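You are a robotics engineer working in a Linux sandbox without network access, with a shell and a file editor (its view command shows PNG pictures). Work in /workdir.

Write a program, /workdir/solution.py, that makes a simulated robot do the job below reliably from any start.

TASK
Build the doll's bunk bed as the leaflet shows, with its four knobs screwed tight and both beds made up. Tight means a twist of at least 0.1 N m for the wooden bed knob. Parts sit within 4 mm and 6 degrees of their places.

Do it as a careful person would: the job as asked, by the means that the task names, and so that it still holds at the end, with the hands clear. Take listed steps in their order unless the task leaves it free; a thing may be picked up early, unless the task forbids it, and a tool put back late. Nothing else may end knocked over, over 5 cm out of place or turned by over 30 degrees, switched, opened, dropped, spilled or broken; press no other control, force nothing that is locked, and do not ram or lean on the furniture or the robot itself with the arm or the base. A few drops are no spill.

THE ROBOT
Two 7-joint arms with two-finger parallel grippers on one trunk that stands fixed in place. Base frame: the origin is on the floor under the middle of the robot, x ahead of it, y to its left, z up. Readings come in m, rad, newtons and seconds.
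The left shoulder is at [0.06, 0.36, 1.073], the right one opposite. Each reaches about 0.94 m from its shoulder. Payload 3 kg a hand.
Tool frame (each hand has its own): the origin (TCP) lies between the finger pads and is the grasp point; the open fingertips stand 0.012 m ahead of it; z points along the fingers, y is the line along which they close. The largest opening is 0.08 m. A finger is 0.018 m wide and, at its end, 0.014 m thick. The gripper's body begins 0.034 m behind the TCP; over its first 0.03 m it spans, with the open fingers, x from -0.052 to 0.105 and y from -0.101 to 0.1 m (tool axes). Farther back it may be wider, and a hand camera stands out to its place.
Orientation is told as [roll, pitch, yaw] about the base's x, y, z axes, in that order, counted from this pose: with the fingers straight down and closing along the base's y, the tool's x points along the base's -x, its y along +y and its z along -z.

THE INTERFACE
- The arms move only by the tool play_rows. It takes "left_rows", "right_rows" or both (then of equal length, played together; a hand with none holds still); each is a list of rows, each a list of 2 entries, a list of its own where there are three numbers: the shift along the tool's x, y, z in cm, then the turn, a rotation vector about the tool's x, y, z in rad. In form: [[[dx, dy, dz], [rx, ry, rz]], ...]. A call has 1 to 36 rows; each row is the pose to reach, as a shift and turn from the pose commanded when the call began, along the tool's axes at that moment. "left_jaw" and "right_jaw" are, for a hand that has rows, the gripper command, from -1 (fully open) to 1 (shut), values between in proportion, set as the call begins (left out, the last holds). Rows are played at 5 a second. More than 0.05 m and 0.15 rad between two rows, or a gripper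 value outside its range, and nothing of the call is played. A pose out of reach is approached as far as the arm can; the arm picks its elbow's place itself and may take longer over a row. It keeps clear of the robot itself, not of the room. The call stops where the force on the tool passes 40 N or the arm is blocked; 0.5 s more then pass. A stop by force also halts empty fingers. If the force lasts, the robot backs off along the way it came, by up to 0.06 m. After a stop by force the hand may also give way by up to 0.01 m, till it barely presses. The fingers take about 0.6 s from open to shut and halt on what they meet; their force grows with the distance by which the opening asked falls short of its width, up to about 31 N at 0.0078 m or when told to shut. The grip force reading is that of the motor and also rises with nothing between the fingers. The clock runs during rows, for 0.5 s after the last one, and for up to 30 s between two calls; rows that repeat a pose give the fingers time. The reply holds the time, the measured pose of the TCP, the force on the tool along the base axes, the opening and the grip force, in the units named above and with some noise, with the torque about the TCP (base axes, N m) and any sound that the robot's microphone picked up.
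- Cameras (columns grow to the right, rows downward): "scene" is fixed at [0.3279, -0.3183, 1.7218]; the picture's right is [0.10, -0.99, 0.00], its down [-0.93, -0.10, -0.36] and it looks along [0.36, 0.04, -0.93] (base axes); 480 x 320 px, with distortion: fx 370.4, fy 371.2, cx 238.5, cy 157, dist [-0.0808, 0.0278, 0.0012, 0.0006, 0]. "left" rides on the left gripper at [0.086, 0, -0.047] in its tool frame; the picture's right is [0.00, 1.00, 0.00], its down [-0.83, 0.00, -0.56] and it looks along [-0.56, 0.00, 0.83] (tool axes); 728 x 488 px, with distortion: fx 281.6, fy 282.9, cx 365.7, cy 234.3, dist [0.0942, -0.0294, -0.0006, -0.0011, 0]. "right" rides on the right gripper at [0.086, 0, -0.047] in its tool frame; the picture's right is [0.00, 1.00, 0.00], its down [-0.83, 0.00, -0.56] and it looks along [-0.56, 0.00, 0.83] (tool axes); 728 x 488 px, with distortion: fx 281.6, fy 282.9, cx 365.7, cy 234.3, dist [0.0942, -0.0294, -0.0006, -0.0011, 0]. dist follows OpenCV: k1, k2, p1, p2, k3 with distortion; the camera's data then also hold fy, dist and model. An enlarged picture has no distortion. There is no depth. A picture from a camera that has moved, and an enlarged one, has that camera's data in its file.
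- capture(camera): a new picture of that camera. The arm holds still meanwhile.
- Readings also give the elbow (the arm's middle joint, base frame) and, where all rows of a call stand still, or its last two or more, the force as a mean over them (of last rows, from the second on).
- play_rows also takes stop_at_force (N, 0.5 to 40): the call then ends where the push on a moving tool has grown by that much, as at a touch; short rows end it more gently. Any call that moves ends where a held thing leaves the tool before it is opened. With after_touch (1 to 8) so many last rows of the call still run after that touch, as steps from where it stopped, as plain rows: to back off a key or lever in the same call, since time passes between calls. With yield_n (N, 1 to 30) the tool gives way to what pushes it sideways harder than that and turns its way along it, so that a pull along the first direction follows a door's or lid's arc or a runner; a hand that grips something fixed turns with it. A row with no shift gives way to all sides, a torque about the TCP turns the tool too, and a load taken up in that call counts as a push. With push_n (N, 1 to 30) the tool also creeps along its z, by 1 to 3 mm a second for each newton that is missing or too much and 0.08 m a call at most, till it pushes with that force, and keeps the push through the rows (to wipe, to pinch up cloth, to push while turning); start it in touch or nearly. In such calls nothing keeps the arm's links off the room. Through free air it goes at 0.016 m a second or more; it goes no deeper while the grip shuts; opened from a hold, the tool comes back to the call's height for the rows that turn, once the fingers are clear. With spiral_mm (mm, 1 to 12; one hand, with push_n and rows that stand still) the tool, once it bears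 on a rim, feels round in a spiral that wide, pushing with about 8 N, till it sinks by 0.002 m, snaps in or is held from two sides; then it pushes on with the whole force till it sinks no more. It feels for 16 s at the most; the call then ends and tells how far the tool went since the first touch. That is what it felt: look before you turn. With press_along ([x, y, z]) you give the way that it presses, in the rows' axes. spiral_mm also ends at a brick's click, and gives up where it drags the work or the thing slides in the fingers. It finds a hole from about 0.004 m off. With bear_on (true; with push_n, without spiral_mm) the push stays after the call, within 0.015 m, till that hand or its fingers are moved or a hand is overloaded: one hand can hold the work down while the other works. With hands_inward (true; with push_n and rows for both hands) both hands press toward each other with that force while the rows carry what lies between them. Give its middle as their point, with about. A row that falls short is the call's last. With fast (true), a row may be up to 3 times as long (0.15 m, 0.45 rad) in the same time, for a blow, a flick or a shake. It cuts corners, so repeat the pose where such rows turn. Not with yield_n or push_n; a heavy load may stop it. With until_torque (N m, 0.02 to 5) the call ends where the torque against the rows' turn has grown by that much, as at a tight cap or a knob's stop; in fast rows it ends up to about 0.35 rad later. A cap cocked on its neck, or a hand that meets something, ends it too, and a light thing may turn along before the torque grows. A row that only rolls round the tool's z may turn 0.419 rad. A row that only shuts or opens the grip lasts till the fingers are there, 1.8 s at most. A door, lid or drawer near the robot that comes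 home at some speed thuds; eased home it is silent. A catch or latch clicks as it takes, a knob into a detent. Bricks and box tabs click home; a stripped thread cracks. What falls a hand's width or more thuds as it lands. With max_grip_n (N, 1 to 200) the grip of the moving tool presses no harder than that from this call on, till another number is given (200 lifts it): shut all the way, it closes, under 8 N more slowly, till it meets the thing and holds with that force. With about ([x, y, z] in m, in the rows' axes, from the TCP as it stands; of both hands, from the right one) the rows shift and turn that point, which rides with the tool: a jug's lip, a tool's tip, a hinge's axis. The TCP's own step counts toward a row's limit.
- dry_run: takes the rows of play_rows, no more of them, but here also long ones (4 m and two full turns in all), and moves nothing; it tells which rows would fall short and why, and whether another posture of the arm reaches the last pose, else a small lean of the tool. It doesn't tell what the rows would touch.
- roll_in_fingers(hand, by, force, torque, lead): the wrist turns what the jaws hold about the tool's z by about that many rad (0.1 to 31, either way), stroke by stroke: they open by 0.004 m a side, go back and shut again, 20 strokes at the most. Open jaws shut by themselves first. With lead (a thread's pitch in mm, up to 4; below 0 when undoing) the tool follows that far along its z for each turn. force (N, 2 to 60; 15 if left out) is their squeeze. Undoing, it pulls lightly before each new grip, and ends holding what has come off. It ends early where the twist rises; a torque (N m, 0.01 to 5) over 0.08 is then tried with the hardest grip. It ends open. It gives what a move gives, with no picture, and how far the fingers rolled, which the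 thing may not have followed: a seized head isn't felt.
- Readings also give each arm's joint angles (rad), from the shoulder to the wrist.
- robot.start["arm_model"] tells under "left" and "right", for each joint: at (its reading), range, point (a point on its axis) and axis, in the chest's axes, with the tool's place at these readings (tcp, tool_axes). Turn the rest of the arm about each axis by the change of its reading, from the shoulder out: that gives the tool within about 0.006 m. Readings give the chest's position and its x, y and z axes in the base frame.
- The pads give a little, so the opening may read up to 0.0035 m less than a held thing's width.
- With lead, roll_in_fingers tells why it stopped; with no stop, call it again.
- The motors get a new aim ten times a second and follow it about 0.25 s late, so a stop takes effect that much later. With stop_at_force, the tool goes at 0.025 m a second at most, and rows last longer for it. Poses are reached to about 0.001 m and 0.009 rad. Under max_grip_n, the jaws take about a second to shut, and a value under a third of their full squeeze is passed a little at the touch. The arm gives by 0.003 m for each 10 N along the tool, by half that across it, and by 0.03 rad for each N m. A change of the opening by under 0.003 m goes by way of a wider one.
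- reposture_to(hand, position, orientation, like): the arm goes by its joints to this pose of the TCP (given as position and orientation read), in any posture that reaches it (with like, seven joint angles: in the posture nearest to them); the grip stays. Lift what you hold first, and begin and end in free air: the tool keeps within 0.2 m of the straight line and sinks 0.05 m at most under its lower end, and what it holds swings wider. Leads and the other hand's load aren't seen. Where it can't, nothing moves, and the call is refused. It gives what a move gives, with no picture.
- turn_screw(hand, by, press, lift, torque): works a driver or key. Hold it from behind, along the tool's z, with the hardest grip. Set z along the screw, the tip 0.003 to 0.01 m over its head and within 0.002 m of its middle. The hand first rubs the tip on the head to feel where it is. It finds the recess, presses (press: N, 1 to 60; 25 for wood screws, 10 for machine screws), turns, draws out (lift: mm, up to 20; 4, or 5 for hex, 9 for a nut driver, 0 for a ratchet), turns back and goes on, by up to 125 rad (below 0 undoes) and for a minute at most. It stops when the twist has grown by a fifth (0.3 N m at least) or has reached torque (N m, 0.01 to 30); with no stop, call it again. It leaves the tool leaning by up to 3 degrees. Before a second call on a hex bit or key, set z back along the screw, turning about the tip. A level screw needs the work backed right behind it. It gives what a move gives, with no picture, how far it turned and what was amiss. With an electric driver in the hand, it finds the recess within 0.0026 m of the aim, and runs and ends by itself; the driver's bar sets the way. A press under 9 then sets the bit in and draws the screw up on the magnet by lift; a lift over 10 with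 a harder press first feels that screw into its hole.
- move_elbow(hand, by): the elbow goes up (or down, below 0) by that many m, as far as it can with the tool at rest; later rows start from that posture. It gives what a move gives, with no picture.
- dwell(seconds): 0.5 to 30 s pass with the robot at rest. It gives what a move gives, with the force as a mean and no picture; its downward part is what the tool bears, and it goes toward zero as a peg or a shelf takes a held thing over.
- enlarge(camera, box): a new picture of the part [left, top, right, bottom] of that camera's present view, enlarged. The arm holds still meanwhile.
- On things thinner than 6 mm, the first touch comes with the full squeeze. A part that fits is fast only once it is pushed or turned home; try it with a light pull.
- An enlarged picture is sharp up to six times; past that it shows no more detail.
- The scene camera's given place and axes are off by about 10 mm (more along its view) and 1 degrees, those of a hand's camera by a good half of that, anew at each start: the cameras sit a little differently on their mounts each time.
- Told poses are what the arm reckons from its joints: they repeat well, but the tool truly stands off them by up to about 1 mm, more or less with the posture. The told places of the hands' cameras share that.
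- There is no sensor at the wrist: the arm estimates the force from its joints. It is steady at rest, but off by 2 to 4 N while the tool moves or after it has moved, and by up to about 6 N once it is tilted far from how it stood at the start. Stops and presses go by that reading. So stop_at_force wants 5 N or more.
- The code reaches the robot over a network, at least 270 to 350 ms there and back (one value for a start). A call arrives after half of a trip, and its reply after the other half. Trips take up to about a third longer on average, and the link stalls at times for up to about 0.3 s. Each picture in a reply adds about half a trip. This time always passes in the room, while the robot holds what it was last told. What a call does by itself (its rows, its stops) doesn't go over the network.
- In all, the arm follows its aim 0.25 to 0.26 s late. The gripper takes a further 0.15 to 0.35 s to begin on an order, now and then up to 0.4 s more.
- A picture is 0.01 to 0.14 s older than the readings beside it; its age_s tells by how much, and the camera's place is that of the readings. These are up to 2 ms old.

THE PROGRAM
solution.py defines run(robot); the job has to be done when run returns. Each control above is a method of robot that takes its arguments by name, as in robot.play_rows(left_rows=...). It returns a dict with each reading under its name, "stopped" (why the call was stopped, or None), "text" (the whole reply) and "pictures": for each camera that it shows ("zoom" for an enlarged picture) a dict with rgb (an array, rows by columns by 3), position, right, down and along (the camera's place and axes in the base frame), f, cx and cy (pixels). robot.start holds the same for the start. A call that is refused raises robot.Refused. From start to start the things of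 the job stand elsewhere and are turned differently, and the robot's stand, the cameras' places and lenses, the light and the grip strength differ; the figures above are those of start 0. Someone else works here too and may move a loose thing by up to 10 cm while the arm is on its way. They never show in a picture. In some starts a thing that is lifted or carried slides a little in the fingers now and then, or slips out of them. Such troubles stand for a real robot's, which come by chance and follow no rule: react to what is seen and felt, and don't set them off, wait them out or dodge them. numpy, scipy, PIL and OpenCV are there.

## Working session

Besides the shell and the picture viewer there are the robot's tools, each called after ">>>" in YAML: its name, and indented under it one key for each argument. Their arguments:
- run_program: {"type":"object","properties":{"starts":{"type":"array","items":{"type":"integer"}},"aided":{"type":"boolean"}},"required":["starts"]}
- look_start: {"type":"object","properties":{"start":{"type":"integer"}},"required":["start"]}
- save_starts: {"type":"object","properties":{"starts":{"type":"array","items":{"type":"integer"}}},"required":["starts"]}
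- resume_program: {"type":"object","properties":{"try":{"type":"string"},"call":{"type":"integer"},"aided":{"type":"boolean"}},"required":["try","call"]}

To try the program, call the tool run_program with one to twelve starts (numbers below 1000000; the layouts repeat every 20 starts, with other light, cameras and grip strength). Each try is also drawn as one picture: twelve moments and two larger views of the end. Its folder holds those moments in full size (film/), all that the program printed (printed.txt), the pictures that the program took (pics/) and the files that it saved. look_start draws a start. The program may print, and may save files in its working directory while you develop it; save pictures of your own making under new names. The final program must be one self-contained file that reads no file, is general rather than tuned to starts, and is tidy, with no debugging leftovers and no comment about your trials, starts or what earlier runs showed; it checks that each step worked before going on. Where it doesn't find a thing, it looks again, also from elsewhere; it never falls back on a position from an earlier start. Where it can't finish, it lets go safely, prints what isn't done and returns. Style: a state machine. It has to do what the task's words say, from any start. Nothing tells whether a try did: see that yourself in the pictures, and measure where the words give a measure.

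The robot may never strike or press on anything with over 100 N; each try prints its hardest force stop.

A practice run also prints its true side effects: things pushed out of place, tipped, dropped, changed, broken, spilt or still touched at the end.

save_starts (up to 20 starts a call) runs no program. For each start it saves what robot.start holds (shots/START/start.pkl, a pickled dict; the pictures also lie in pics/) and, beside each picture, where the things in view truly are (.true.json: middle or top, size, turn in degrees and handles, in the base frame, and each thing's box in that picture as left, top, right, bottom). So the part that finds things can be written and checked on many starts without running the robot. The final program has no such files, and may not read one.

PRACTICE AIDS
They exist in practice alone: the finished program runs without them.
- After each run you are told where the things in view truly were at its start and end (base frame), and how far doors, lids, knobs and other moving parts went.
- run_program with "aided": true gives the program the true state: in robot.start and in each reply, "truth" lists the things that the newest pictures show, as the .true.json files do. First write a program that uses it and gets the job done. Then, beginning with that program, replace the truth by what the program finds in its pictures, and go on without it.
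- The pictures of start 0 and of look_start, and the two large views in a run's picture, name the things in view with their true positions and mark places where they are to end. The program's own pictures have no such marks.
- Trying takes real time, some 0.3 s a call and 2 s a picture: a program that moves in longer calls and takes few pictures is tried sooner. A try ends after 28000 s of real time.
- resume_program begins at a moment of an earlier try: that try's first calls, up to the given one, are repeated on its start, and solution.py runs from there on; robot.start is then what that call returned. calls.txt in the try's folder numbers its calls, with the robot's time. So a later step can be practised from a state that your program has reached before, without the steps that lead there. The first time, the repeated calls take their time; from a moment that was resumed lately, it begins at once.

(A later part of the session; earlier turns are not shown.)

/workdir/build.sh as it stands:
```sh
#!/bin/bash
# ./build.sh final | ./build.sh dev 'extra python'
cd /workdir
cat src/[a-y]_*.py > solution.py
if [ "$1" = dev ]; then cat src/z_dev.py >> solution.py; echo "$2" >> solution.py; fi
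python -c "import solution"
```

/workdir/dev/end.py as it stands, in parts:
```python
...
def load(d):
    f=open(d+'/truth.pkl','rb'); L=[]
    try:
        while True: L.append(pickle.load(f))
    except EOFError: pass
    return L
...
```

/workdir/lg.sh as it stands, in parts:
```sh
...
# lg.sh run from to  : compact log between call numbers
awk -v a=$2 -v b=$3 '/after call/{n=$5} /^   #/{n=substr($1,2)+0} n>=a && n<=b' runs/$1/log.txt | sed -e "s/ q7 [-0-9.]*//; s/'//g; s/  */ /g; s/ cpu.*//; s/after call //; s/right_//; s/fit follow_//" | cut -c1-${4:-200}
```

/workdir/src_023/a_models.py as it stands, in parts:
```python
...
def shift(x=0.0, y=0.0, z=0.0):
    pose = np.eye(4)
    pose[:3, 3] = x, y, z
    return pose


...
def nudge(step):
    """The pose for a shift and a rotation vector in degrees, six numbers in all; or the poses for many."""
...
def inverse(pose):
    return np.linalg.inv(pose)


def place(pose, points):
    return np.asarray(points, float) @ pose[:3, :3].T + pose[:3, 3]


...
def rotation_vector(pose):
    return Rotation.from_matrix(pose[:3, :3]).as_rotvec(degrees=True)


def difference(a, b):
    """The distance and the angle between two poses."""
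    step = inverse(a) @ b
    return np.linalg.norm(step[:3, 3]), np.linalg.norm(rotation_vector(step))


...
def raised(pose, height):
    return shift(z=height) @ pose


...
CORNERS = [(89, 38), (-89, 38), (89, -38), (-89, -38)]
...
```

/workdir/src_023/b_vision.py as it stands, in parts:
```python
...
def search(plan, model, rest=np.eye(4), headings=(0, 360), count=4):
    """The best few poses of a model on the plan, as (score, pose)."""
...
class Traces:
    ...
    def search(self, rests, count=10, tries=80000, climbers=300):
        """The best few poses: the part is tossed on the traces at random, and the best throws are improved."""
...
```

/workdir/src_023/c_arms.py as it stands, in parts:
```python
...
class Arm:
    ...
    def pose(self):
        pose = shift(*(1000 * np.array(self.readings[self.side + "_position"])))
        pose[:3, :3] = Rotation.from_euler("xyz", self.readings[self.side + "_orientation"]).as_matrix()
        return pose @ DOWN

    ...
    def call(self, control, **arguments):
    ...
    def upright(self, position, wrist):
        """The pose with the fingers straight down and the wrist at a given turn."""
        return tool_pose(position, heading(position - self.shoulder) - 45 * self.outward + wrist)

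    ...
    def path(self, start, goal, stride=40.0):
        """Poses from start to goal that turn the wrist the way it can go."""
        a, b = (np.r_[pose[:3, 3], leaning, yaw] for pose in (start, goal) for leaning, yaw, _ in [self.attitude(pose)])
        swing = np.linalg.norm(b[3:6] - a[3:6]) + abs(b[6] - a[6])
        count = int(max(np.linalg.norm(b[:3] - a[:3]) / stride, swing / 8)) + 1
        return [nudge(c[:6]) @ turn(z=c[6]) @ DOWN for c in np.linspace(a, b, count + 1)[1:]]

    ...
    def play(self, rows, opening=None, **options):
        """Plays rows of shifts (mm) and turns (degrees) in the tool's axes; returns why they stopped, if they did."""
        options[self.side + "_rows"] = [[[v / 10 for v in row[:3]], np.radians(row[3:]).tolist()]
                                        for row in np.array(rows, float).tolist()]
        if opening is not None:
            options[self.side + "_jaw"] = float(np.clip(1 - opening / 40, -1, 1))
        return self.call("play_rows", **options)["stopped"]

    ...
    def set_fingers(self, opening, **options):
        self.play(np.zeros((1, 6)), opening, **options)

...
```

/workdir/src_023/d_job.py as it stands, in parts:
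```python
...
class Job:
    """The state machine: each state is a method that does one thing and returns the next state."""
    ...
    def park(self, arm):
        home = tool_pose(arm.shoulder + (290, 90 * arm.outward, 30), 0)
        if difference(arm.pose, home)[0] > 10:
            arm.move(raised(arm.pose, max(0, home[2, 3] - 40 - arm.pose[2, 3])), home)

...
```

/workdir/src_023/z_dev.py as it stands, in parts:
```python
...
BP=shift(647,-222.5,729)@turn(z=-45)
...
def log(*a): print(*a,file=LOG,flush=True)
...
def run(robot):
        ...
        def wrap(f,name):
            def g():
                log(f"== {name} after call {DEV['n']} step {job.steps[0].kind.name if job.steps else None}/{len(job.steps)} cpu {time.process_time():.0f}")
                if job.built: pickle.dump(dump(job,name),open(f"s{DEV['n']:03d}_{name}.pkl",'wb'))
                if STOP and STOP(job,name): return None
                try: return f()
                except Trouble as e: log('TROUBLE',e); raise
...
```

View /workdir/pics/m1.png

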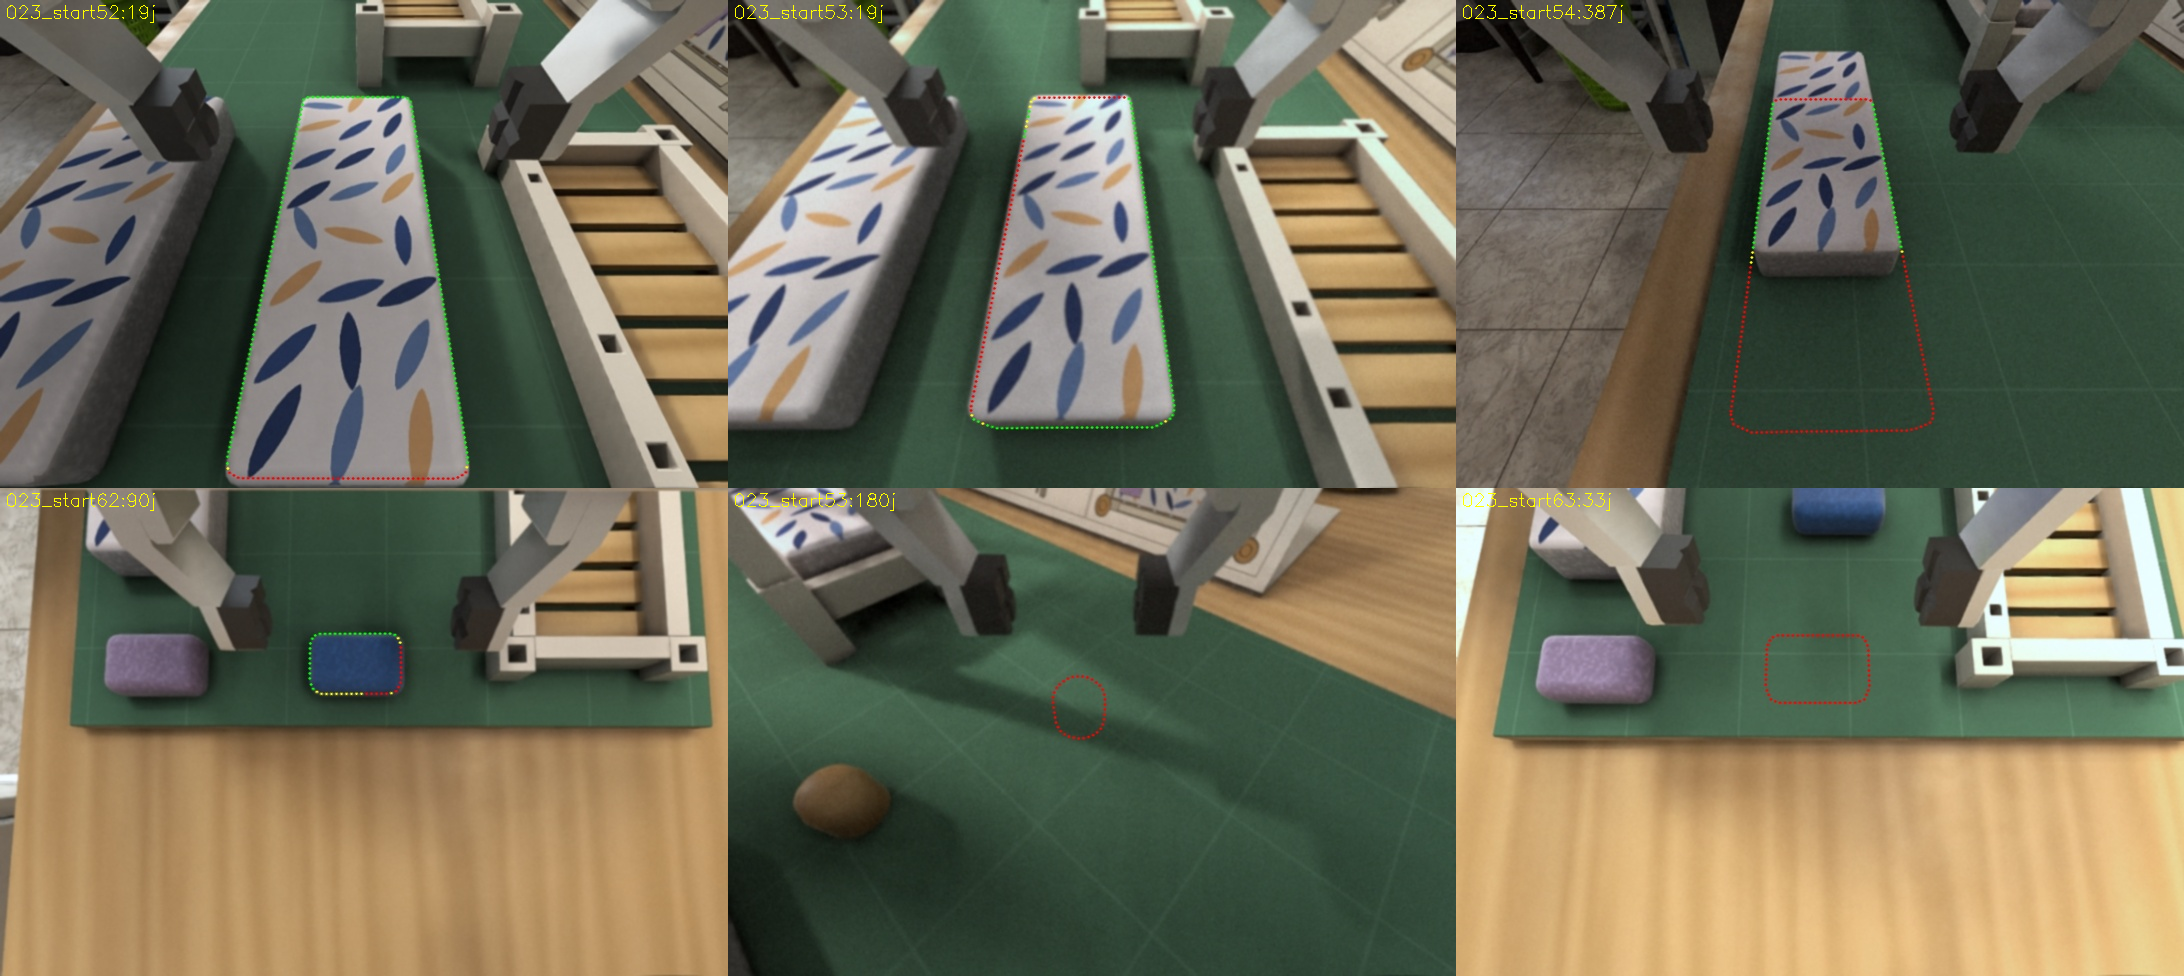

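```bash
cd /workdir && grep -n "TROUBLE" -B9 runs/023_start53/log.txt | grep -v "^--" | sed -n '/knob does not sit/,$p' | head -0; awk '/TROUBLE the knob does not sit/{print NR}' runs/023_start53/log.txt; n=$(awk '/TROUBLE the knob does not sit/{print NR}' runs/023_start53/log.txt); sed -n "$((n-42)),$((n+1))p" runs/023_start53/log.txt | sed -e "s/ q7 [-0-9.]*//; s/'//g; s/  */ /g; s/ cpu.*//; s/after call //; s/right_//" | cut -c1-170; n=$(awk '/TROUBLE the left hand/{print NR}' runs/023_start53/log.txt); sed -n "$((n-14)),$((n+1))p" runs/023_start53/log.txt | sed -e "s/'//g; s/  */ /g; s/ cpu.*//; s/after call //; s/right_//" | cut -c1-250
```

```text
421
 #199 t=420.0 r 19 {} [185.3 -68.5 167. ] wr 3 w 47.5 g 0.1 F [1.4, 1.7, 1.6] Tz 0.02 
 #202 t=425.8 r 19 {} [209.8 -27.4 167.3] wr 122 w 47.5 g 0.0 F [-0.9, -0.3, 0.8] Tz 0.04 
 match knob 0.94 0.98 [186. -40.5 -0.2 0. 0. 12.5]
 lying knob [186. -40.5 -0.2 0. 0. 12.5]
 fit follow_part knob v[198, 201, 204] sup 0.98 [186. -40.5 -0.2 0. 0. 12.4] moved [ 0. -0. 0. 0. 0. -0.1]
== choose 204 step knob/8
== approach 204 step knob/8
 #205 t=431.4 r 13 {jaw: 0.0} [185.5 -40.7 61.7] wr 44 w 39.6 g 0.0 F [-0.2, 1.6, -0.9] Tz 0.01 
 fit follow_part knob v[206] sup 0.93 [185.6 -40. -0.2 0. 0. 12.6] moved [-0.2 0.6 0. 0. 0. 0.2]
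== grasp 206 step knob/8
 #207 t=433.1 r 1 {} [186.2 -39.7 51.9] wr 45 w 39.6 g 0.0 F [0.9, 0.0, -0.7] Tz 0.06 
 #208 t=436.2 r 11 {stop_at_force: 8.0} [185. -40. 15.6] wr 44 w 39.6 g 0.0 F [-0.4, -0.2, 0.2] Tz -0.02 
 #209 t=437.4 r 1 {max_grip_n: 200, jaw: 1.0} [185. -40. 15.6] wr 44 w 20.1 g 38.0 F [-0.4, -0.4, 0.5] Tz -0.02 
 #210 t=439.1 r 4 {} [185. -40.2 44.8] wr 44 w 20.1 g 38.3 F [-0.8, 2.0, 0.0] Tz -0.17 
== carry 210 step knob/8
 #211 t=444.6 r 23 {} [-90.2 -9. 162.6] wr 149 w 20.1 g 38.3 F [-2.3, 1.6, -1.3] Tz -0.03 
== align 211 step knob/8
 TRUE held wooden bed knob off in tool [ 0.6 0.5 -1. ] tilt 0 yaw 105.0
 held knob v[212] sup 0.93 [-90.4 -8.9 147.4 0.1 -0.1 139.6] slid [-0.4 -0.2 -0.6] [ 0. -0.1 -0. ]
 fit follow_bed upper frame v[212] sup 0.81 [ 0.9 31.1 115.6 0. 0. 0. ] moved [1.2 0.8 0.8 0. 0. 0.2]
== seat 212 step knob/8
 #213 t=447.4 r 5 {stop_at_force: 6} [-86.8 -6.1 153.9] wr 149 w 20.1 g 37.4 F [0.3, 0.5, 5.0] Tz 0.0 
== run_down 213 step knob/8
 #214 t=451.0 r 13 {} [-87.1 -5.2 154. ] wr -150 w 20.1 g 38.0 F [-0.1, 0.7, 7.4] Tz -0.05 
 #215 t=456.5 r 17 {jaw: 0.2} [-87.2 -6.4 147. ] wr 151 w 32.0 g 0.0 F [-1.6, 1.7, 1.0] Tz -0.07 [heard: thud]
 #216 t=461.2 r 16 {jaw: 1.0} [-87.2 -7.1 146.2] wr -150 w 4.0 g 38.0 F [-2.1, -0.5, 0.5] Tz 0.05 
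 #217 t=465.9 r 17 {jaw: 0.2} [-86.9 -6.2 150.8] wr 151 w 31.7 g 0.1 F [-0.2, 0.2, -1.2] Tz -0.1 
 #218 t=470.3 r 16 {jaw: 1.0} [-86.4 -6.8 149.4] wr -150 w 4.0 g 37.6 F [-1.4, 0.8, 1.1] Tz 0.03 
 #219 t=475.2 r 17 {jaw: 0.2} [-86.8 -6.7 150.8] wr 151 w 31.7 g 0.0 F [-0.5, -0.2, 0.3] Tz -0.05 
 #220 t=479.6 r 16 {jaw: 1.0} [-87.1 -6.6 150.1] wr -150 w 4.0 g 38.3 F [-0.5, 1.4, 0.0] Tz -0.04 
 #221 t=484.3 r 17 {jaw: 0.2} [-87.5 -6.9 149.9] wr 151 w 32.3 g 0.0 F [-0.5, 1.6, 0.3] Tz -0.1 
 #222 t=488.9 r 16 {jaw: 1.0} [-87.3 -6.5 150. ] wr -150 w 4.0 g 38.2 F [0.3, 2.1, 1.4] Tz -0.05 
== release 222 step knob/8
 #223 t=490.4 r 1 {jaw: 0.2} [-87.1 -6.4 150. ] wr -150 w 32.3 g 0.0 F [0.4, 2.1, 1.3] Tz 0.0 
 #224 t=492.3 r 5 {} [-87.1 -7.1 195.4] wr -150 w 32.3 g 0.1 F [-0.6, 2.0, 0.5] Tz -0.08 
== check 224 step knob/8
 fit follow_bed upper frame v[225] sup 0.86 [ 2.6 29.8 115.1 0. 0. -1.1] moved [ 1.7 -1.3 0.3 0. 0. -1.1]
 fit sits_right knob v[225] sup 0.05 [-87.1 -6.6 134. 0. -0. 138.9] moved [-0. 0. 0. -0. -0. -0.]
 #226 t=496.6 r 13 {} [-55.7 -27.7 279.3] wr -62 w 32.3 g 0.2 F [0.9, 0.8, -0.6] Tz -0.04 
 #229 t=501.1 r 13 {} [ 55.7 -32.8 278.7] wr 33 w 32.3 g 0.0 F [-0.1, 1.7, -2.1] Tz 0.02 
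 fit follow_bed lower frame v[228, 231] sup 0.83 [ 1.9 30.1 0.1 0. 0. -1.1] moved [-0.7 0.3 0.3 0. 0. -0.1]
 fit sits_right knob v[228, 231] sup 0.05 [-87.8 -6.1 133.9 0. 0. 138.9] moved [ 0. -0.1 0. 0. 0. 0. ]
TROUBLE the knob does not sit right
== recover 231 step knob/8
 #451 t=1113.0 r 5 {} [ 91.9 -10.5 188. ] wr -14 q7 -0.803 w 32.3 g 0.1 F [0.3, 0.8, 0.4] Tz -0.08 post/knob -1/15 fr -47 
 #452 t=1115.7 l 5 {} [-78.4 32.3 186.2] wr 40 q7 -0.136 w 0.0 g 29.5 F [1.6, 0.6, 3.4] Tz -0.14 post/knob -2/31 fr -47 
 #453 t=1116.9 l 1 {} [-77.4 34.3 191.1] wr 40 q7 -0.14 w 0.0 g 29.7 F [1.1, 0.2, 2.4] Tz -0.15 post/knob -2/36 fr -47 
 #454 t=1120.8 r 15 {} [133.6 26.7 185.1] wr 90 q7 -2.471 w 32.3 g 0.0 F [-0.3, 0.6, 0.4] Tz -0.06 post/knob 0/15 fr -47 
 #455 t=1123.4 r 6 {jaw: 1.0} [ 85.7 27.7 176.4] wr 80 q7 -2.452 w 0.0 g 19.6 F [-0.9, -0.4, -0.1] Tz -0.07 post/knob 0/15 fr -47 
 fit follow_bed upper frame v[456] sup 0.91 [ 3.7 30.2 115.6 0. 0. -2.2] moved [ 0.3 -0.7 0.8 0. 0. -0.2]
 #457 t=1127.0 r 10 {stop_at_force: 6} [ 84.9 27.4 145.8] wr 80 q7 -2.464 w 0.0 g 20.3 F [-0.9, 0.7, 1.2] Tz -0.12 post/knob 0/15 fr -47 stopped in row 10 (right hand): the force on the tool changed by as much as was asked; the commanded pose now lie
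 #458 t=1129.2 r 6 {push_n: 10, bear_on: True} [ 85.1 27.6 145.6] wr 80 q7 -2.464 w 0.0 g 19.4 F [-1.5, 1.9, 10.9] Tz -0.03 post/knob 0/15 fr -47 
 #459 t=1133.3 l 18 {left_jaw: 0.05} [-85.8 -0.8 187.6] wr 141 q7 1.539 w 38.0 g 0.0 F [2.0, -0.6, 1.6] Tz -0.14 post/knob -2/31 fr -47 [left hand out of reach, approached as far as the arm can: row 16 (row 16: the arm would meet the other arm; short
 #460 t=1134.4 l 2 {} [-85.8 -1. 187.5] wr 140 q7 1.538 w 38.0 g 0.0 F [1.8, -1.4, 2.0] Tz -0.06 post/knob -2/31 fr -47 [left hand out of reach, approached as far as the arm can: row 1 (row 1: the arm would meet the other arm; short by 0.006 m and 0.
 #461 t=1135.7 l 1 {left_jaw: 0.2} [-86.1 -1.2 187.8] wr 140 q7 1.538 w 32.0 g 0.0 F [2.0, -0.4, 3.2] Tz 0.1 post/knob -2/31 fr -47 
 #462 t=1137.5 l 3 {} [-85.5 -0.8 192.1] wr 140 q7 1.484 w 32.0 g 0.0 F [1.4, 0.7, 3.1] Tz -0.07 post/knob -2/31 fr -47 
 #463 t=1139.3 r 5 {} [ 84.7 27.2 178.8] wr 80 q7 -2.443 w 0.0 g 19.9 F [-0.3, 0.7, 1.3] Tz -0.02 post/knob 0/15 fr -47 
 #464 t=1140.4 r 1 {} [ 86.1 27.6 184.6] wr 80 q7 -2.44 w 0.0 g 19.7 F [-0.3, 1.9, 1.5] Tz -0.03 post/knob 0/15 fr -47 
TROUBLE the left hand did not arrive: it fell short
== recover 464 step mattress/4
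```

```bash
cd /workdir; ls runs/023_start53 | grep -v "^v[0-9]\|^s[0-9]"; sed -n '208,216p' runs/023_start53/calls.txt | cut -c1-400; grep -ho "stopped in row.*" runs/023_start53/*.txt | sed 's/row [0-9]*/row N/' | cut -c1-220 | sed 's/[0-9.]\+/#/g' | sort | uniq -c; python - <<'EOF'
import re,glob
for f in sorted(glob.glob('/workdir/runs/023*/log.txt')+glob.glob('/workdir/runs/020*/log.txt')):
    L=open(f).read().split('\n'); out=[]
    for i,l in enumerate(L):
        if l.startswith('== run_down'):
            z=[re.search(r'(\S+)\s*\] wr',x).group(1) for x in (L[i-1],L[i+1])]; F=[re.search(r'F \[.*?, .*?, (.*?)\]',x).group(1) for x in (L[i-1],L[i+1])]
            out.append(f'{z[0][1:]}/{F[0]}>{z[1][1:]}/{F[1]}')
    print(f[14:25],' '.join(out))
EOF
```

```text
calls.txt
film
film.png
log.txt
pics
printed.txt
solution.py
truth.pkl
208 436.2 s play_rows
209 437.4 s play_rows
210 439.1 s play_rows
211 444.6 s play_rows
212 445.0 s capture
213 447.4 s play_rows
214 451.0 s play_rows
215 456.5 s play_rows
216 461.2 s play_rows
      1 stopped in row N (left hand): the force on the tool changed by as much as was asked; the commanded pose now lies on the row's lin 
      1 stopped in row N (right hand): it sank and bears again, or is held from two sides; the commanded pose is now the measured one ['the right tool went since the first touch: [#, #, -#]']
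      3 stopped in row N (right hand): the force on the tool changed by as much as was asked; the commanded pose now lies on the row's li 
     10 stopped in row N (right hand): the force on the tool changed by as much as was asked; the commanded pose now lies on the row's lin 
020_start40 49.9/0.6>49./2.8 50.2/-1.9>49.3/2.7 50./-0.3>49./2.1 49.5/1.5>48.5/1.5
020_start41 
020_start42 49.9/-0.2>49.1/2.4 49.9/0.4>48.9/3.3 52.3/-0.2>52.4/3.4 49.2/-0.5>48.3/2.2 50.6/1.0>49.9/2.2
020_start43 50.7/1.0>50./2.2 50./2.0>49.1/3.3 50.4/0.8>49.5/3.7 49.6/4.9>48.8/3.7
020_start44 50./2.6>49.1/3.5 50./2.0>49.1/4.2 49.6/2.9>49./5.4 49.4/-0.8>48.3/3.7
020_start45 50.7/0.1>49.8/1.9 50.9/2.2>50.3/5.7 51.9/1.0>51.3/4.6 51.7/4.9>50.9/6.7
020_start46 50.4/0.8>49.5/3.8 50.2/0.4>49.6/2.8 51.6/-1.9>50./-0.5 49.7/1.8>49./1.9
020_start47 50.8/2.9>50./4.6 51.2/0.4>50.6/2.5 50.6/3.0>49.7/3.3 50.5/5.4>50./5.8
020_start48 50.9/-0.5>49.9/2.0 50.9/3.5>49.7/3.7 50.5/0.9>50./3.7 51.4/4.0>50.5/3.9
020_start49 50.2/-1.2>48.9/-2.3 50.1/0.1>49./-0.5 49.5/1.4>48.5/3.0 49.5/1.8>48.3/0.3
020_start50 49.7/-0.7>48.7/2.1 49.7/3.0>48.9/5.3 49.3/1.4>49./1.9 49.6/2.6>49./3.5
020_start51 50.6/2.0>49.7/2.7 50.5/2.9>49.8/2.7 49.4/3.8>48.8/4.6 49.9/5.0>49.2/3.5
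023_start52 51.1/-0.6>50./-0.8 50.2/0.9>49.2/0.6 50.4/0.5>49.7/-0.3 49.5/1.9>48.7/1.7
023_start53 53.9/5.0>54./7.4 51.6/1.3>50.8/4.4 52.4/-0.8>51.5/-0.1 53.4/1.0>51.3/-0.5
023_start54 53.5/2.1>51.4/0.4 52.5/-0.3>51.7/2.6 52./1.6>51.4/3.3 53.4/0.9>52.4/2.2
023_start55 51.4/1.8>50.7/2.7 52.4/1.6>51.7/3.6 51.5/2.0>50.7/2.7 52.1/2.1>51.7/3.6
023_start56 50.1/1.2>49.3/3.3 48.9/0.5>48.3/2.6 49.2/3.4>48.7/5.2 50.2/0.7>49.5/3.8
023_start57 52.8/1.2>51.8/4.0 52.7/3.6>51.6/4.3 52.3/4.3>51.1/5.2 52.6/1.4>51.7/2.9
023_start58 53.5/0.5>53.8/3.7 51.8/-0.5>51./2.9 52.4/0.7>51.4/-2.0 51.7/1.3>50.8/-1.9
023_start59 51.7/4.7>50.5/6.5 51./1.7>50.2/3.3 50.9/1.8>50.2/3.7
023_start60 52.2/-1.7>51.6/1.8 53.9/-0.7>52.6/-2.1 51.9/-0.2>50.7/-1.8 52.4/4.2>50.9/4.7
023_start61 
023_start62 
023_start63 51.8/1.6>51./2.8 52.2/1.3>51.3/2.0 51.1/1.9>50.3/1.4 51.9/4.9>50.9/6.4
```

```bash
cd /workdir && cat > dev/x4.py <<'EOF'
def run(robot):
    job=DEV['job']=Job(robot); arm=job.right; job.park(job.left); rng=np.random.default_rng(0)
    aim=[arm.pose]; play=arm.play
    def tracked(rows,opening=None,**o):
        r=play(rows,opening,**o); aim[0]=aim[0]@nudge(rows[-1]); return r
    arm.play=tracked
    def err(tag):
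        e=inverse(BP)[:3,:3]@(arm.pose[:3,3]-aim[0][:3,3]); print(tag,e.round(1),round(difference(arm.pose,aim[0])[1],1),end=' | ')
    def to(goal,stride=40.,**o):
        P=arm.path(aim[0],goal,stride)
        while P:
            rows=[]
            for p in P[:36]:
                s=inverse(aim[0])@p; rows.append([*s[:3,3],*rotation_vector(s)])
                if np.linalg.norm(rows[-1][3:])>150: break
            arm.play(rows,**o); P=P[len(rows):]
    for k in range(8):
        x,y=CORNERS[k%4]
        to(arm.upright(place(BP,(-220-30*(k%3),45,230)),50)); err('far')
        to(raised(aim[0],-25),4.,stop_at_force=8); err('slow')
        to(arm.upright(place(BP,(x,y+30,205)),136 if k<4 else -10)); err('far')
        if k%2: to(shift(*rng.normal(0,1,2),0)@aim[0]); err('tiny')
        to(shift(*rng.normal(0,1,2),-3)@aim[0],2.,stop_at_force=6); err('slow3')
        to(raised(aim[0],-8),4.,stop_at_force=6); err('slow8')
        arm.set_fingers(40); err('wait'); print()
    r=arm.call('play_rows',right_rows=[[[0,0,0.1],[0,0,0]]]); print(r['text'])
EOF
./build.sh dev "$(cat dev/x4.py)"; python - <<'EOF'
import sys; sys.path.insert(0,'/workdir/dev'); from end import load
import numpy as np,re
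for run,ns in (('023_start53',(211,213,214)),):
    T={n:t for n,_,t in load('/workdir/runs/'+run)}
    for n in ns:
        k=max((x for x in T[n] if 'knob' in x['name']),key=lambda x:x['centre'][2]); p=min((x for x in T[n] if 'post' in x['name']),key=lambda x:np.linalg.norm(np.subtract(x['centre'],k['centre'])[:2]))
        print(n,k['centre'],p['centre'],p['tilt'],k.keys())
EOF
grep -n "TROUBLE" runs/020_start42/log.txt; awk '/== run_down/{c++} c==3' runs/020_start42/log.txt | head -5 | cut -c1-200;  grep -B12 "== run_down" runs/020_start42/log.txt | awk '/^--/{c++} c==2' | cut -c1-200
```

```text
211 [0.577, -0.165, 0.887] [0.579, -0.166, 0.811] 0 dict_keys(['name', 'centre', 'size', 'yaw', 'tilt', 'foot_top_z'])
213 [0.582, -0.165, 0.878] [0.579, -0.166, 0.811] 0 dict_keys(['name', 'centre', 'size', 'yaw', 'tilt', 'foot_top_z'])
214 [0.581, -0.164, 0.878] [0.579, -0.166, 0.811] 1 dict_keys(['name', 'centre', 'size', 'yaw', 'tilt', 'foot_top_z'])
230:TROUBLE the upper frame slipped out of the fingers
233:TROUBLE the right hand did not arrive: stopped in row 1 (right hand): the held thing left the tool; the commanded pose is now the measured one
383:TROUBLE the knob does not sit right
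566:TROUBLE the left hand did not arrive: it fell short
752:TROUBLE the bed is not where it was
== run_down after call 187 step knob/6 cpu 48
   #188 t=440.6 r 13 {} [ 88.2  -6.  152.4] wr -150 q7 1.456 w 21.4 g 19.9 F [-1.5, -1.2, 3.4] Tz 0.04  ['stops so far: 1, the hardest at 40 N']
   #189 t=445.1 r 17 {'right_jaw': 0.2} [ 87.3  -6.2 147.2] wr 151 q7 -3.348 w 32.3 g 0.1 F [-0.5, -0.7, 0.3] Tz -0.1  ['heard: thud', 'stops so far: 1, the hardest at 40 N']
   #190 t=449.8 r 16 {'right_jaw': 1.0} [ 87.4  -7.1 147.2] wr -150 q7 1.456 w 4.3 g 20.2 F [-0.7, -0.4, 0.2] Tz -0.08  ['stops so far: 1, the hardest at 40 N']
   #191 t=454.6 r 17 {'right_jaw': 0.2} [ 87.6  -6.2 148.8] wr 151 q7 -3.346 w 32.3 g 0.1 F [-0.7, -0.1, 0.5] Tz -0.11  ['stops so far: 1, the hardest at 40 N']
--
   #181 t=423.3 r 1 {} [-338.3   46.1   48.3] wr 42 q7 -1.398 w 39.6 g 0.2 F [0.1, -0.5, 0.0] Tz -0.1  ['stops so far: 1, the hardest at 40 N']
   #182 t=426.0 r 9 {'stop_at_force': 8} [-339.3   46.    12.9] wr 42 q7 -1.379 w 39.6 g 0.1 F [-1.6, -0.5, 0.3] Tz -0.01  ['stops so far: 1, the hardest at 40 N']
   #183 t=427.5 r 1 {'max_grip_n': 200, 'right_jaw': 1.0} [-339.2   46.    13.2] wr 42 q7 -1.379 w 21.4 g 20.0 F [-1.0, -0.5, 0.4] Tz -0.04  ['stops so far: 1, the hardest at 40 N']
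   #184 t=429.2 r 4 {} [-339.    45.5   42.6] wr 42 q7 -1.388 w 21.4 g 19.9 F [0.8, 0.1, 0.0] Tz -0.24  ['stops so far: 1, the hardest at 40 N']
== carry after call 184 step knob/6 cpu 47
   #185 t=433.9 r 18 {} [ 88.1  -8.3 160.5] wr 143 q7 -3.222 w 21.4 g 20.5 F [0.2, -1.1, -0.6] Tz 0.05  ['stops so far: 1, the hardest at 40 N']
== align after call 185 step knob/6 cpu 47
      TRUE held wooden bed knob off in tool [-0.7  0.2 -1.4] tilt 0 yaw 14.0
      held knob v[186] sup 0.90 [ 87.9  -8.  146.6  -0.2  -0.1  58.5] slid [-0.1 -0.4 -0.1] [ 0. -0.  0.]
      fit follow_bed upper frame v[186] sup 0.89 [ -0.9  33.4 114.    0.    0.   -1.2] moved [-0.9  1.6 -0.2  0.   0.  -0. ]
== seat after call 186 step knob/6 cpu 48
   #187 t=437.0 r 5 {'stop_at_force': 6} [ 87.3  -6.3 152.3] wr 143 q7 -3.232 w 21.4 g 19.4 F [-0.5, -0.7, -0.2] Tz -0.15 stopped in row 5 (right hand): the force on the tool changed by as much as was
== run_down after call 187 step knob/6 cpu 48
```

>>> run_program:
  starts: [52,53]
  aided: true

```text
start 52: the program ran to its end; ended at 107 s after 54 calls; force stops 0; side effects: none; picture: runs/024_start52/film.png
truly, at the start (base frame, m): upper bunk frame middle [0.898, -0.339, 0.737], turned -45.0 degrees; bed post middle [0.488, 0.099, 0.788], turned -45.0 degrees; bed post middle [0.53, 0.057, 0.788], turned -45.0 degrees; bed post middle [0.573, 0.014, 0.788], turned -45.0 degrees; bed post middle [0.615, -0.028, 0.788], turned -45.0 degrees; doll mattress middle [0.795, -0.392, 0.74], turned -45.0 degrees; blue doll pillow middle [0.885, -0.482, 0.737], turned -45.0 degrees; doll mattress middle [0.728, -0.46, 0.74], turned -45.0 degrees; purple doll pillow middle [0.818, -0.549, 0.737], turned -45.0 degrees; guard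 rail middle [0.467, -0.156, 0.749], turned -45.0 degrees; bunk ladder middle [0.368, -0.064, 0.798], turned -45.0 degrees; wooden bed knob middle [0.438, 0.049, 0.739], turned -45.0 degrees; wooden bed knob middle [0.481, 0.007, 0.739], turned -45.0 degrees; wooden bed knob middle [0.523, -0.035, 0.739], turned -45.0 degrees; wooden bed knob middle [0.566, -0.078, 0.739], turned -45.0 degrees; doll bunk leaflet middle [0.832, -0.012, 0.853], turned -45.0 degrees
truly, at the end (base frame, m): upper bunk frame middle [0.898, -0.339, 0.737], turned -45.0 degrees; bed post middle [0.488, 0.099, 0.788], turned -45.0 degrees; bed post middle [0.53, 0.057, 0.788], turned -45.0 degrees; bed post middle [0.573, 0.014, 0.788], turned -45.0 degrees; bed post middle [0.615, -0.028, 0.788], turned -45.0 degrees; doll mattress middle [0.795, -0.392, 0.74], turned -45.0 degrees; blue doll pillow middle [0.885, -0.482, 0.737], turned -45.0 degrees; doll mattress middle [0.728, -0.46, 0.74], turned -45.0 degrees; purple doll pillow middle [0.818, -0.549, 0.737], turned -45.0 degrees; guard rail middle [0.467, -0.156, 0.749], turned -45.0 degrees; bunk ladder middle [0.368, -0.064, 0.798], turned -45.0 degrees; wooden bed knob middle [0.438, 0.049, 0.739], turned -45.0 degrees; wooden bed knob middle [0.481, 0.007, 0.739], turned -45.0 degrees; wooden bed knob middle [0.523, -0.035, 0.739], turned -45.0 degrees; wooden bed knob middle [0.566, -0.078, 0.739], turned -45.0 degrees; lower bunk frame middle [0.668, -0.202, 0.749], turned -45.0 degrees
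far [-0.8  0.  -0.2] 0.5 | slow [-1.  -0.4 -0. ] 0.3 | far [-0.   0.  -0.3] 0.2 | slow3 [-0.3  0.1  0.1] 0.3 | slow8 [-0.4 -0.3 -0.3] 0.3 | wait [-0.4 -0.3 -0.5] 0.3 | 
far [0.8 0.1 0.2] 0.3 | slow [-0.5 -0.5 -0.4] 0.3 | far [-0.3 -0.2 -0.8] 0.2 | tiny [-0.5 -0.1 -0.3] 0.3 | slow3 [0.3 0.  0.5] 0.3 | slow8 [-0.8 -0.3 -0. ] 0.3 | wait [-0.6 -0.   0.2] 0.3 | 
far [-0.2  0.1 -0.2] 0.4 | slow [-0.5  0.2  0.1] 0.2 | far [-1.  -0.1  0.6] 0.2 | slow3 [-1.   0.5  0.8] 0.2 | slow8 [ 0.2  0.1 -0. ] 0.2 | wait [0.3 0.2 0.2] 0.2 | 
far [-1.3 -0.2  0.1] 0.1 | slow [-0.5  0.5  0.3] 0.1 | far [-0.4  0.3  0.4] 0.1 | tiny [-0.2  0.2  0.2] 0.1 | slow3 [-0.2 -0.2 -0.4] 0.2 | slow8 [-0.5 -0.   0.3] 0.1 | wait [-0.4 -0.1  0.4] 0.1 | 
far [-0.7 -0.2  0. ] 0.3 | slow [-0.7 -0.2 -0.3] 0.3 | far [-0.1 -0.5 -0.6] 0.0 | slow3 [-0.4  0.1 -0.1] 0.0 | slow8 [-0.4  0.4  0.4] 0.0 | wait [-0.5  0.4  0.5] 0.0 | 
far [-0.7  0.1  0. ] 0.3 | slow [-0.8 -0.4 -0. ] 0.3 | far [-0.5  0.2 -0.2] 0.4 | tiny [-0.2  0.2  0.2] 0.3 | slow3 [-0.6  0.3  0.4] 0.3 | slow8 [-0.6  0.2 -0.2] 0.3 | wait [-0.6  0.3 -0. ] 0.3 | 
far [ 0.2 -0.6 -0.1] 0.2 | slow [-0.8 -0.2  0.1] 0.2 | far [-0.5 -0.3  0.2] 0.1 | slow3 [-0.8  0.1  0.2] 0.2 | slow8 [-0.9  0.  -0.1] 0.2 | wait [-0.8  0.1  0.1] 0.2 | 
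far [-0.8 -0.2  0.1] 0.5 | slow [-0.2  0.   0. ] 0.3 | far [-0.6  0.2  0.5] 0.4 | tiny [-0.5 -0.6  0.2] 0.3 | slow3 [-0.8  0.1 -0. ] 0.3 | slow8 [-0.8 -0.1  0.4] 0.3 | wait [-0.8 -0.1  0.7] 0.3 | 
t: 107.3
left_position: [0.3495, 0.4498, 1.1031]
left_orientation: [0.0, 0.0, 0.0]
left_ft_force: [-1.0, 1.7, 2.0]
left_torque: [-0.1, -0.13, -0.07]
left_gripper_width: 0.0801
left_finger_force: 0.0
left_joint angles: [0.04, -0.859, -0.284, 2.698, -0.223, 1.288, -0.086]
left_elbow: [-0.126, 0.3911, 1.3392]
right_position: [0.5769, -0.163, 0.9225]
right_orientation: [-0.002, 0.005, 0.97]
right_ft_force: [0.2, 1.5, 0.4]
right_torque: [-0.05, 0.07, 0.07]
right_gripper_width: 0.04
right_finger_force: 0.0
right_joint angles: [0.271, 0.223, 0.094, 2.197, -0.038, 0.728, -0.578]
right_elbow: [0.2021, -0.3122, 1.3629]
right joints allow a turn about the tool's z of: [2.793, -3.142]
chest position: [-0.0, 0.0001, 1.0731]
chest axes: [[1.0, 0.0, 0.0], [0.0, 1.0, 0.0], [0.0, 0.0, 1.0]]

start 53: the program ran to its end; ended at 106 s after 54 calls; force stops 0; side effects: none; picture: runs/024_start53/film.png
truly, at the start (base frame, m): upper bunk frame middle [0.898, -0.34, 0.737], turned -45.0 degrees; bed post middle [0.488, 0.099, 0.788], turned -45.0 degrees; bed post middle [0.53, 0.056, 0.788], turned -45.0 degrees; bed post middle [0.573, 0.014, 0.788], turned -45.0 degrees; bed post middle [0.615, -0.028, 0.788], turned -45.0 degrees; doll mattress middle [0.795, -0.393, 0.74], turned -45.0 degrees; blue doll pillow middle [0.885, -0.482, 0.737], turned -45.0 degrees; doll mattress middle [0.728, -0.46, 0.74], turned -45.0 degrees; purple doll pillow middle [0.818, -0.55, 0.737], turned -45.0 degrees; guard rail middle [0.467, -0.156, 0.749], turned -45.0 degrees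; bunk ladder middle [0.368, -0.064, 0.798], turned -45.0 degrees; wooden bed knob middle [0.438, 0.049, 0.739], turned -45.0 degrees; wooden bed knob middle [0.481, 0.007, 0.739], turned -45.0 degrees; wooden bed knob middle [0.523, -0.035, 0.739], turned -45.0 degrees; wooden bed knob middle [0.566, -0.078, 0.739], turned -45.0 degrees; lower bunk frame middle [0.668, -0.202, 0.749], turned -45.0 degrees
truly, at the end (base frame, m): upper bunk frame middle [0.898, -0.34, 0.737], turned -45.0 degrees; bed post middle [0.488, 0.099, 0.788], turned -45.0 degrees; bed post middle [0.53, 0.056, 0.788], turned -45.0 degrees; bed post middle [0.573, 0.014, 0.788], turned -45.0 degrees; bed post middle [0.615, -0.028, 0.788], turned -45.0 degrees; doll mattress middle [0.795, -0.393, 0.74], turned -45.0 degrees; blue doll pillow middle [0.885, -0.482, 0.737], turned -45.0 degrees; doll mattress middle [0.728, -0.46, 0.74], turned -45.0 degrees; purple doll pillow middle [0.818, -0.55, 0.737], turned -45.0 degrees; guard rail middle [0.467, -0.156, 0.749], turned -45.0 degrees; bunk ladder middle [0.368, -0.064, 0.798], turned -45.0 degrees; wooden bed knob middle [0.438, 0.049, 0.739], turned -45.0 degrees; wooden bed knob middle [0.481, 0.007, 0.739], turned -45.0 degrees; wooden bed knob middle [0.523, -0.035, 0.739], turned -45.0 degrees; wooden bed knob middle [0.566, -0.078, 0.739], turned -45.0 degrees; lower bunk frame middle [0.668, -0.202, 0.749], turned -45.0 degrees
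far [-0.9 -0.5 -0.3] 0.1 | slow [-0.5 -0.9 -0.2] 0.2 | far [-0.4 -0.3 -0.3] 0.4 | slow3 [-0.8 -0.1 -0.1] 0.2 | slow8 [-0.7  0.  -0.2] 0.2 | wait [-0.6 -0.  -0.1] 0.2 | 
far [-0.3 -0.6  0.3] 0.3 | slow [-0.6  0.1  0.1] 0.2 | far [-1.  -0.   0.7] 0.4 | tiny [-0.3  0.2  0.2] 0.1 | slow3 [-0.5 -0.2  0.2] 0.1 | slow8 [-0.3 -0.   0.1] 0.1 | wait [-0.2 -0.   0.4] 0.1 | 
far [-0.8 -0.8 -0.4] 0.3 | slow [-1.1 -0.7  0.8] 0.4 | far [ 0.2  0.6 -0. ] 0.5 | slow3 [-0.3  0.8  0.2] 0.2 | slow8 [-0.5  0.4 -0.6] 0.2 | wait [-0.4  0.5 -0.3] 0.2 | 
far [-0.3 -0.1  0.1] 0.3 | slow [-0.4 -0.2 -0.4] 0.3 | far [-0.3 -0.4 -0.2] 0.4 | tiny [-0.4 -0.1  0. ] 0.4 | slow3 [-0.7 -0.4  0.5] 0.3 | slow8 [-0.2  0.3  0. ] 0.4 | wait [-0.   0.3  0.2] 0.4 | 
far [-0.5  0.2  0.6] 0.3 | slow [-0.6 -0.5  0.1] 0.4 | far [-0.7 -0.   0.1] 0.1 | slow3 [-1.   0.5 -0.2] 0.2 | slow8 [-0.7  0.4  0. ] 0.2 | wait [-0.6  0.3  0. ] 0.2 | 
far [-1.1 -0.2 -0.2] 0.4 | slow [-0.6 -0.   0.3] 0.3 | far [-0.9 -0.2  0.1] 0.3 | tiny [-0.9  0.2  0. ] 0.2 | slow3 [-0.3 -0.1  0.3] 0.2 | slow8 [-0.4 -0.2 -0.4] 0.3 | wait [-0.3 -0.2  0. ] 0.2 | 
far [-0.1 -0.4 -0.1] 0.5 | slow [-0.7 -0.8 -0.3] 0.2 | far [-0.5  0.5 -0.4] 0.2 | slow3 [-0.8 -0.   0.1] 0.3 | slow8 [-0.7 -0.3 -1.1] 0.3 | wait [-0.7 -0.2 -0.7] 0.3 | 
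far [-1.  -0.7 -0.1] 0.2 | slow [-0.5 -0.6 -0.1] 0.1 | far [-0.9 -0.2  0.4] 0.4 | tiny [-0.7 -0.2  0.1] 0.2 | slow3 [-1.  -0.  -0.7] 0.2 | slow8 [-0.6 -0.   0. ] 0.2 | wait [-0.7 -0.1  0.2] 0.2 | 
t: 106.2
left_position: [0.3511, 0.4502, 1.1031]
left_orientation: [0.0, 0.0, 0.0]
left_ft_force: [0.0, 0.2, 0.7]
left_torque: [-0.02, -0.02, -0.05]
left_gripper_width: 0.0799
left_finger_force: 0.1
left_joint angles: [0.115, -0.869, -0.344, 2.691, -0.271, 1.3, -0.038]
left_elbow: [-0.127, 0.41, 1.3361]
right_position: [0.5769, -0.163, 0.9222]
right_orientation: [0.002, -0.003, 0.97]
right_ft_force: [-0.8, 1.8, 1.9]
right_torque: [-0.23, -0.06, 0.09]
right_gripper_width: 0.0399
right_finger_force: 0.2
right_joint angles: [0.187, 0.223, 0.178, 2.201, -0.054, 0.719, -0.569]
right_elbow: [0.2039, -0.3179, 1.363]
right joints allow a turn about the tool's z of: [2.793, -3.142]
chest position: [0.0001, -0.0001, 1.0732]
chest axes: [[1.0, 0.0, 0.0], [0.0, 1.0, 0.0], [0.0, 0.0, 1.0]]
```

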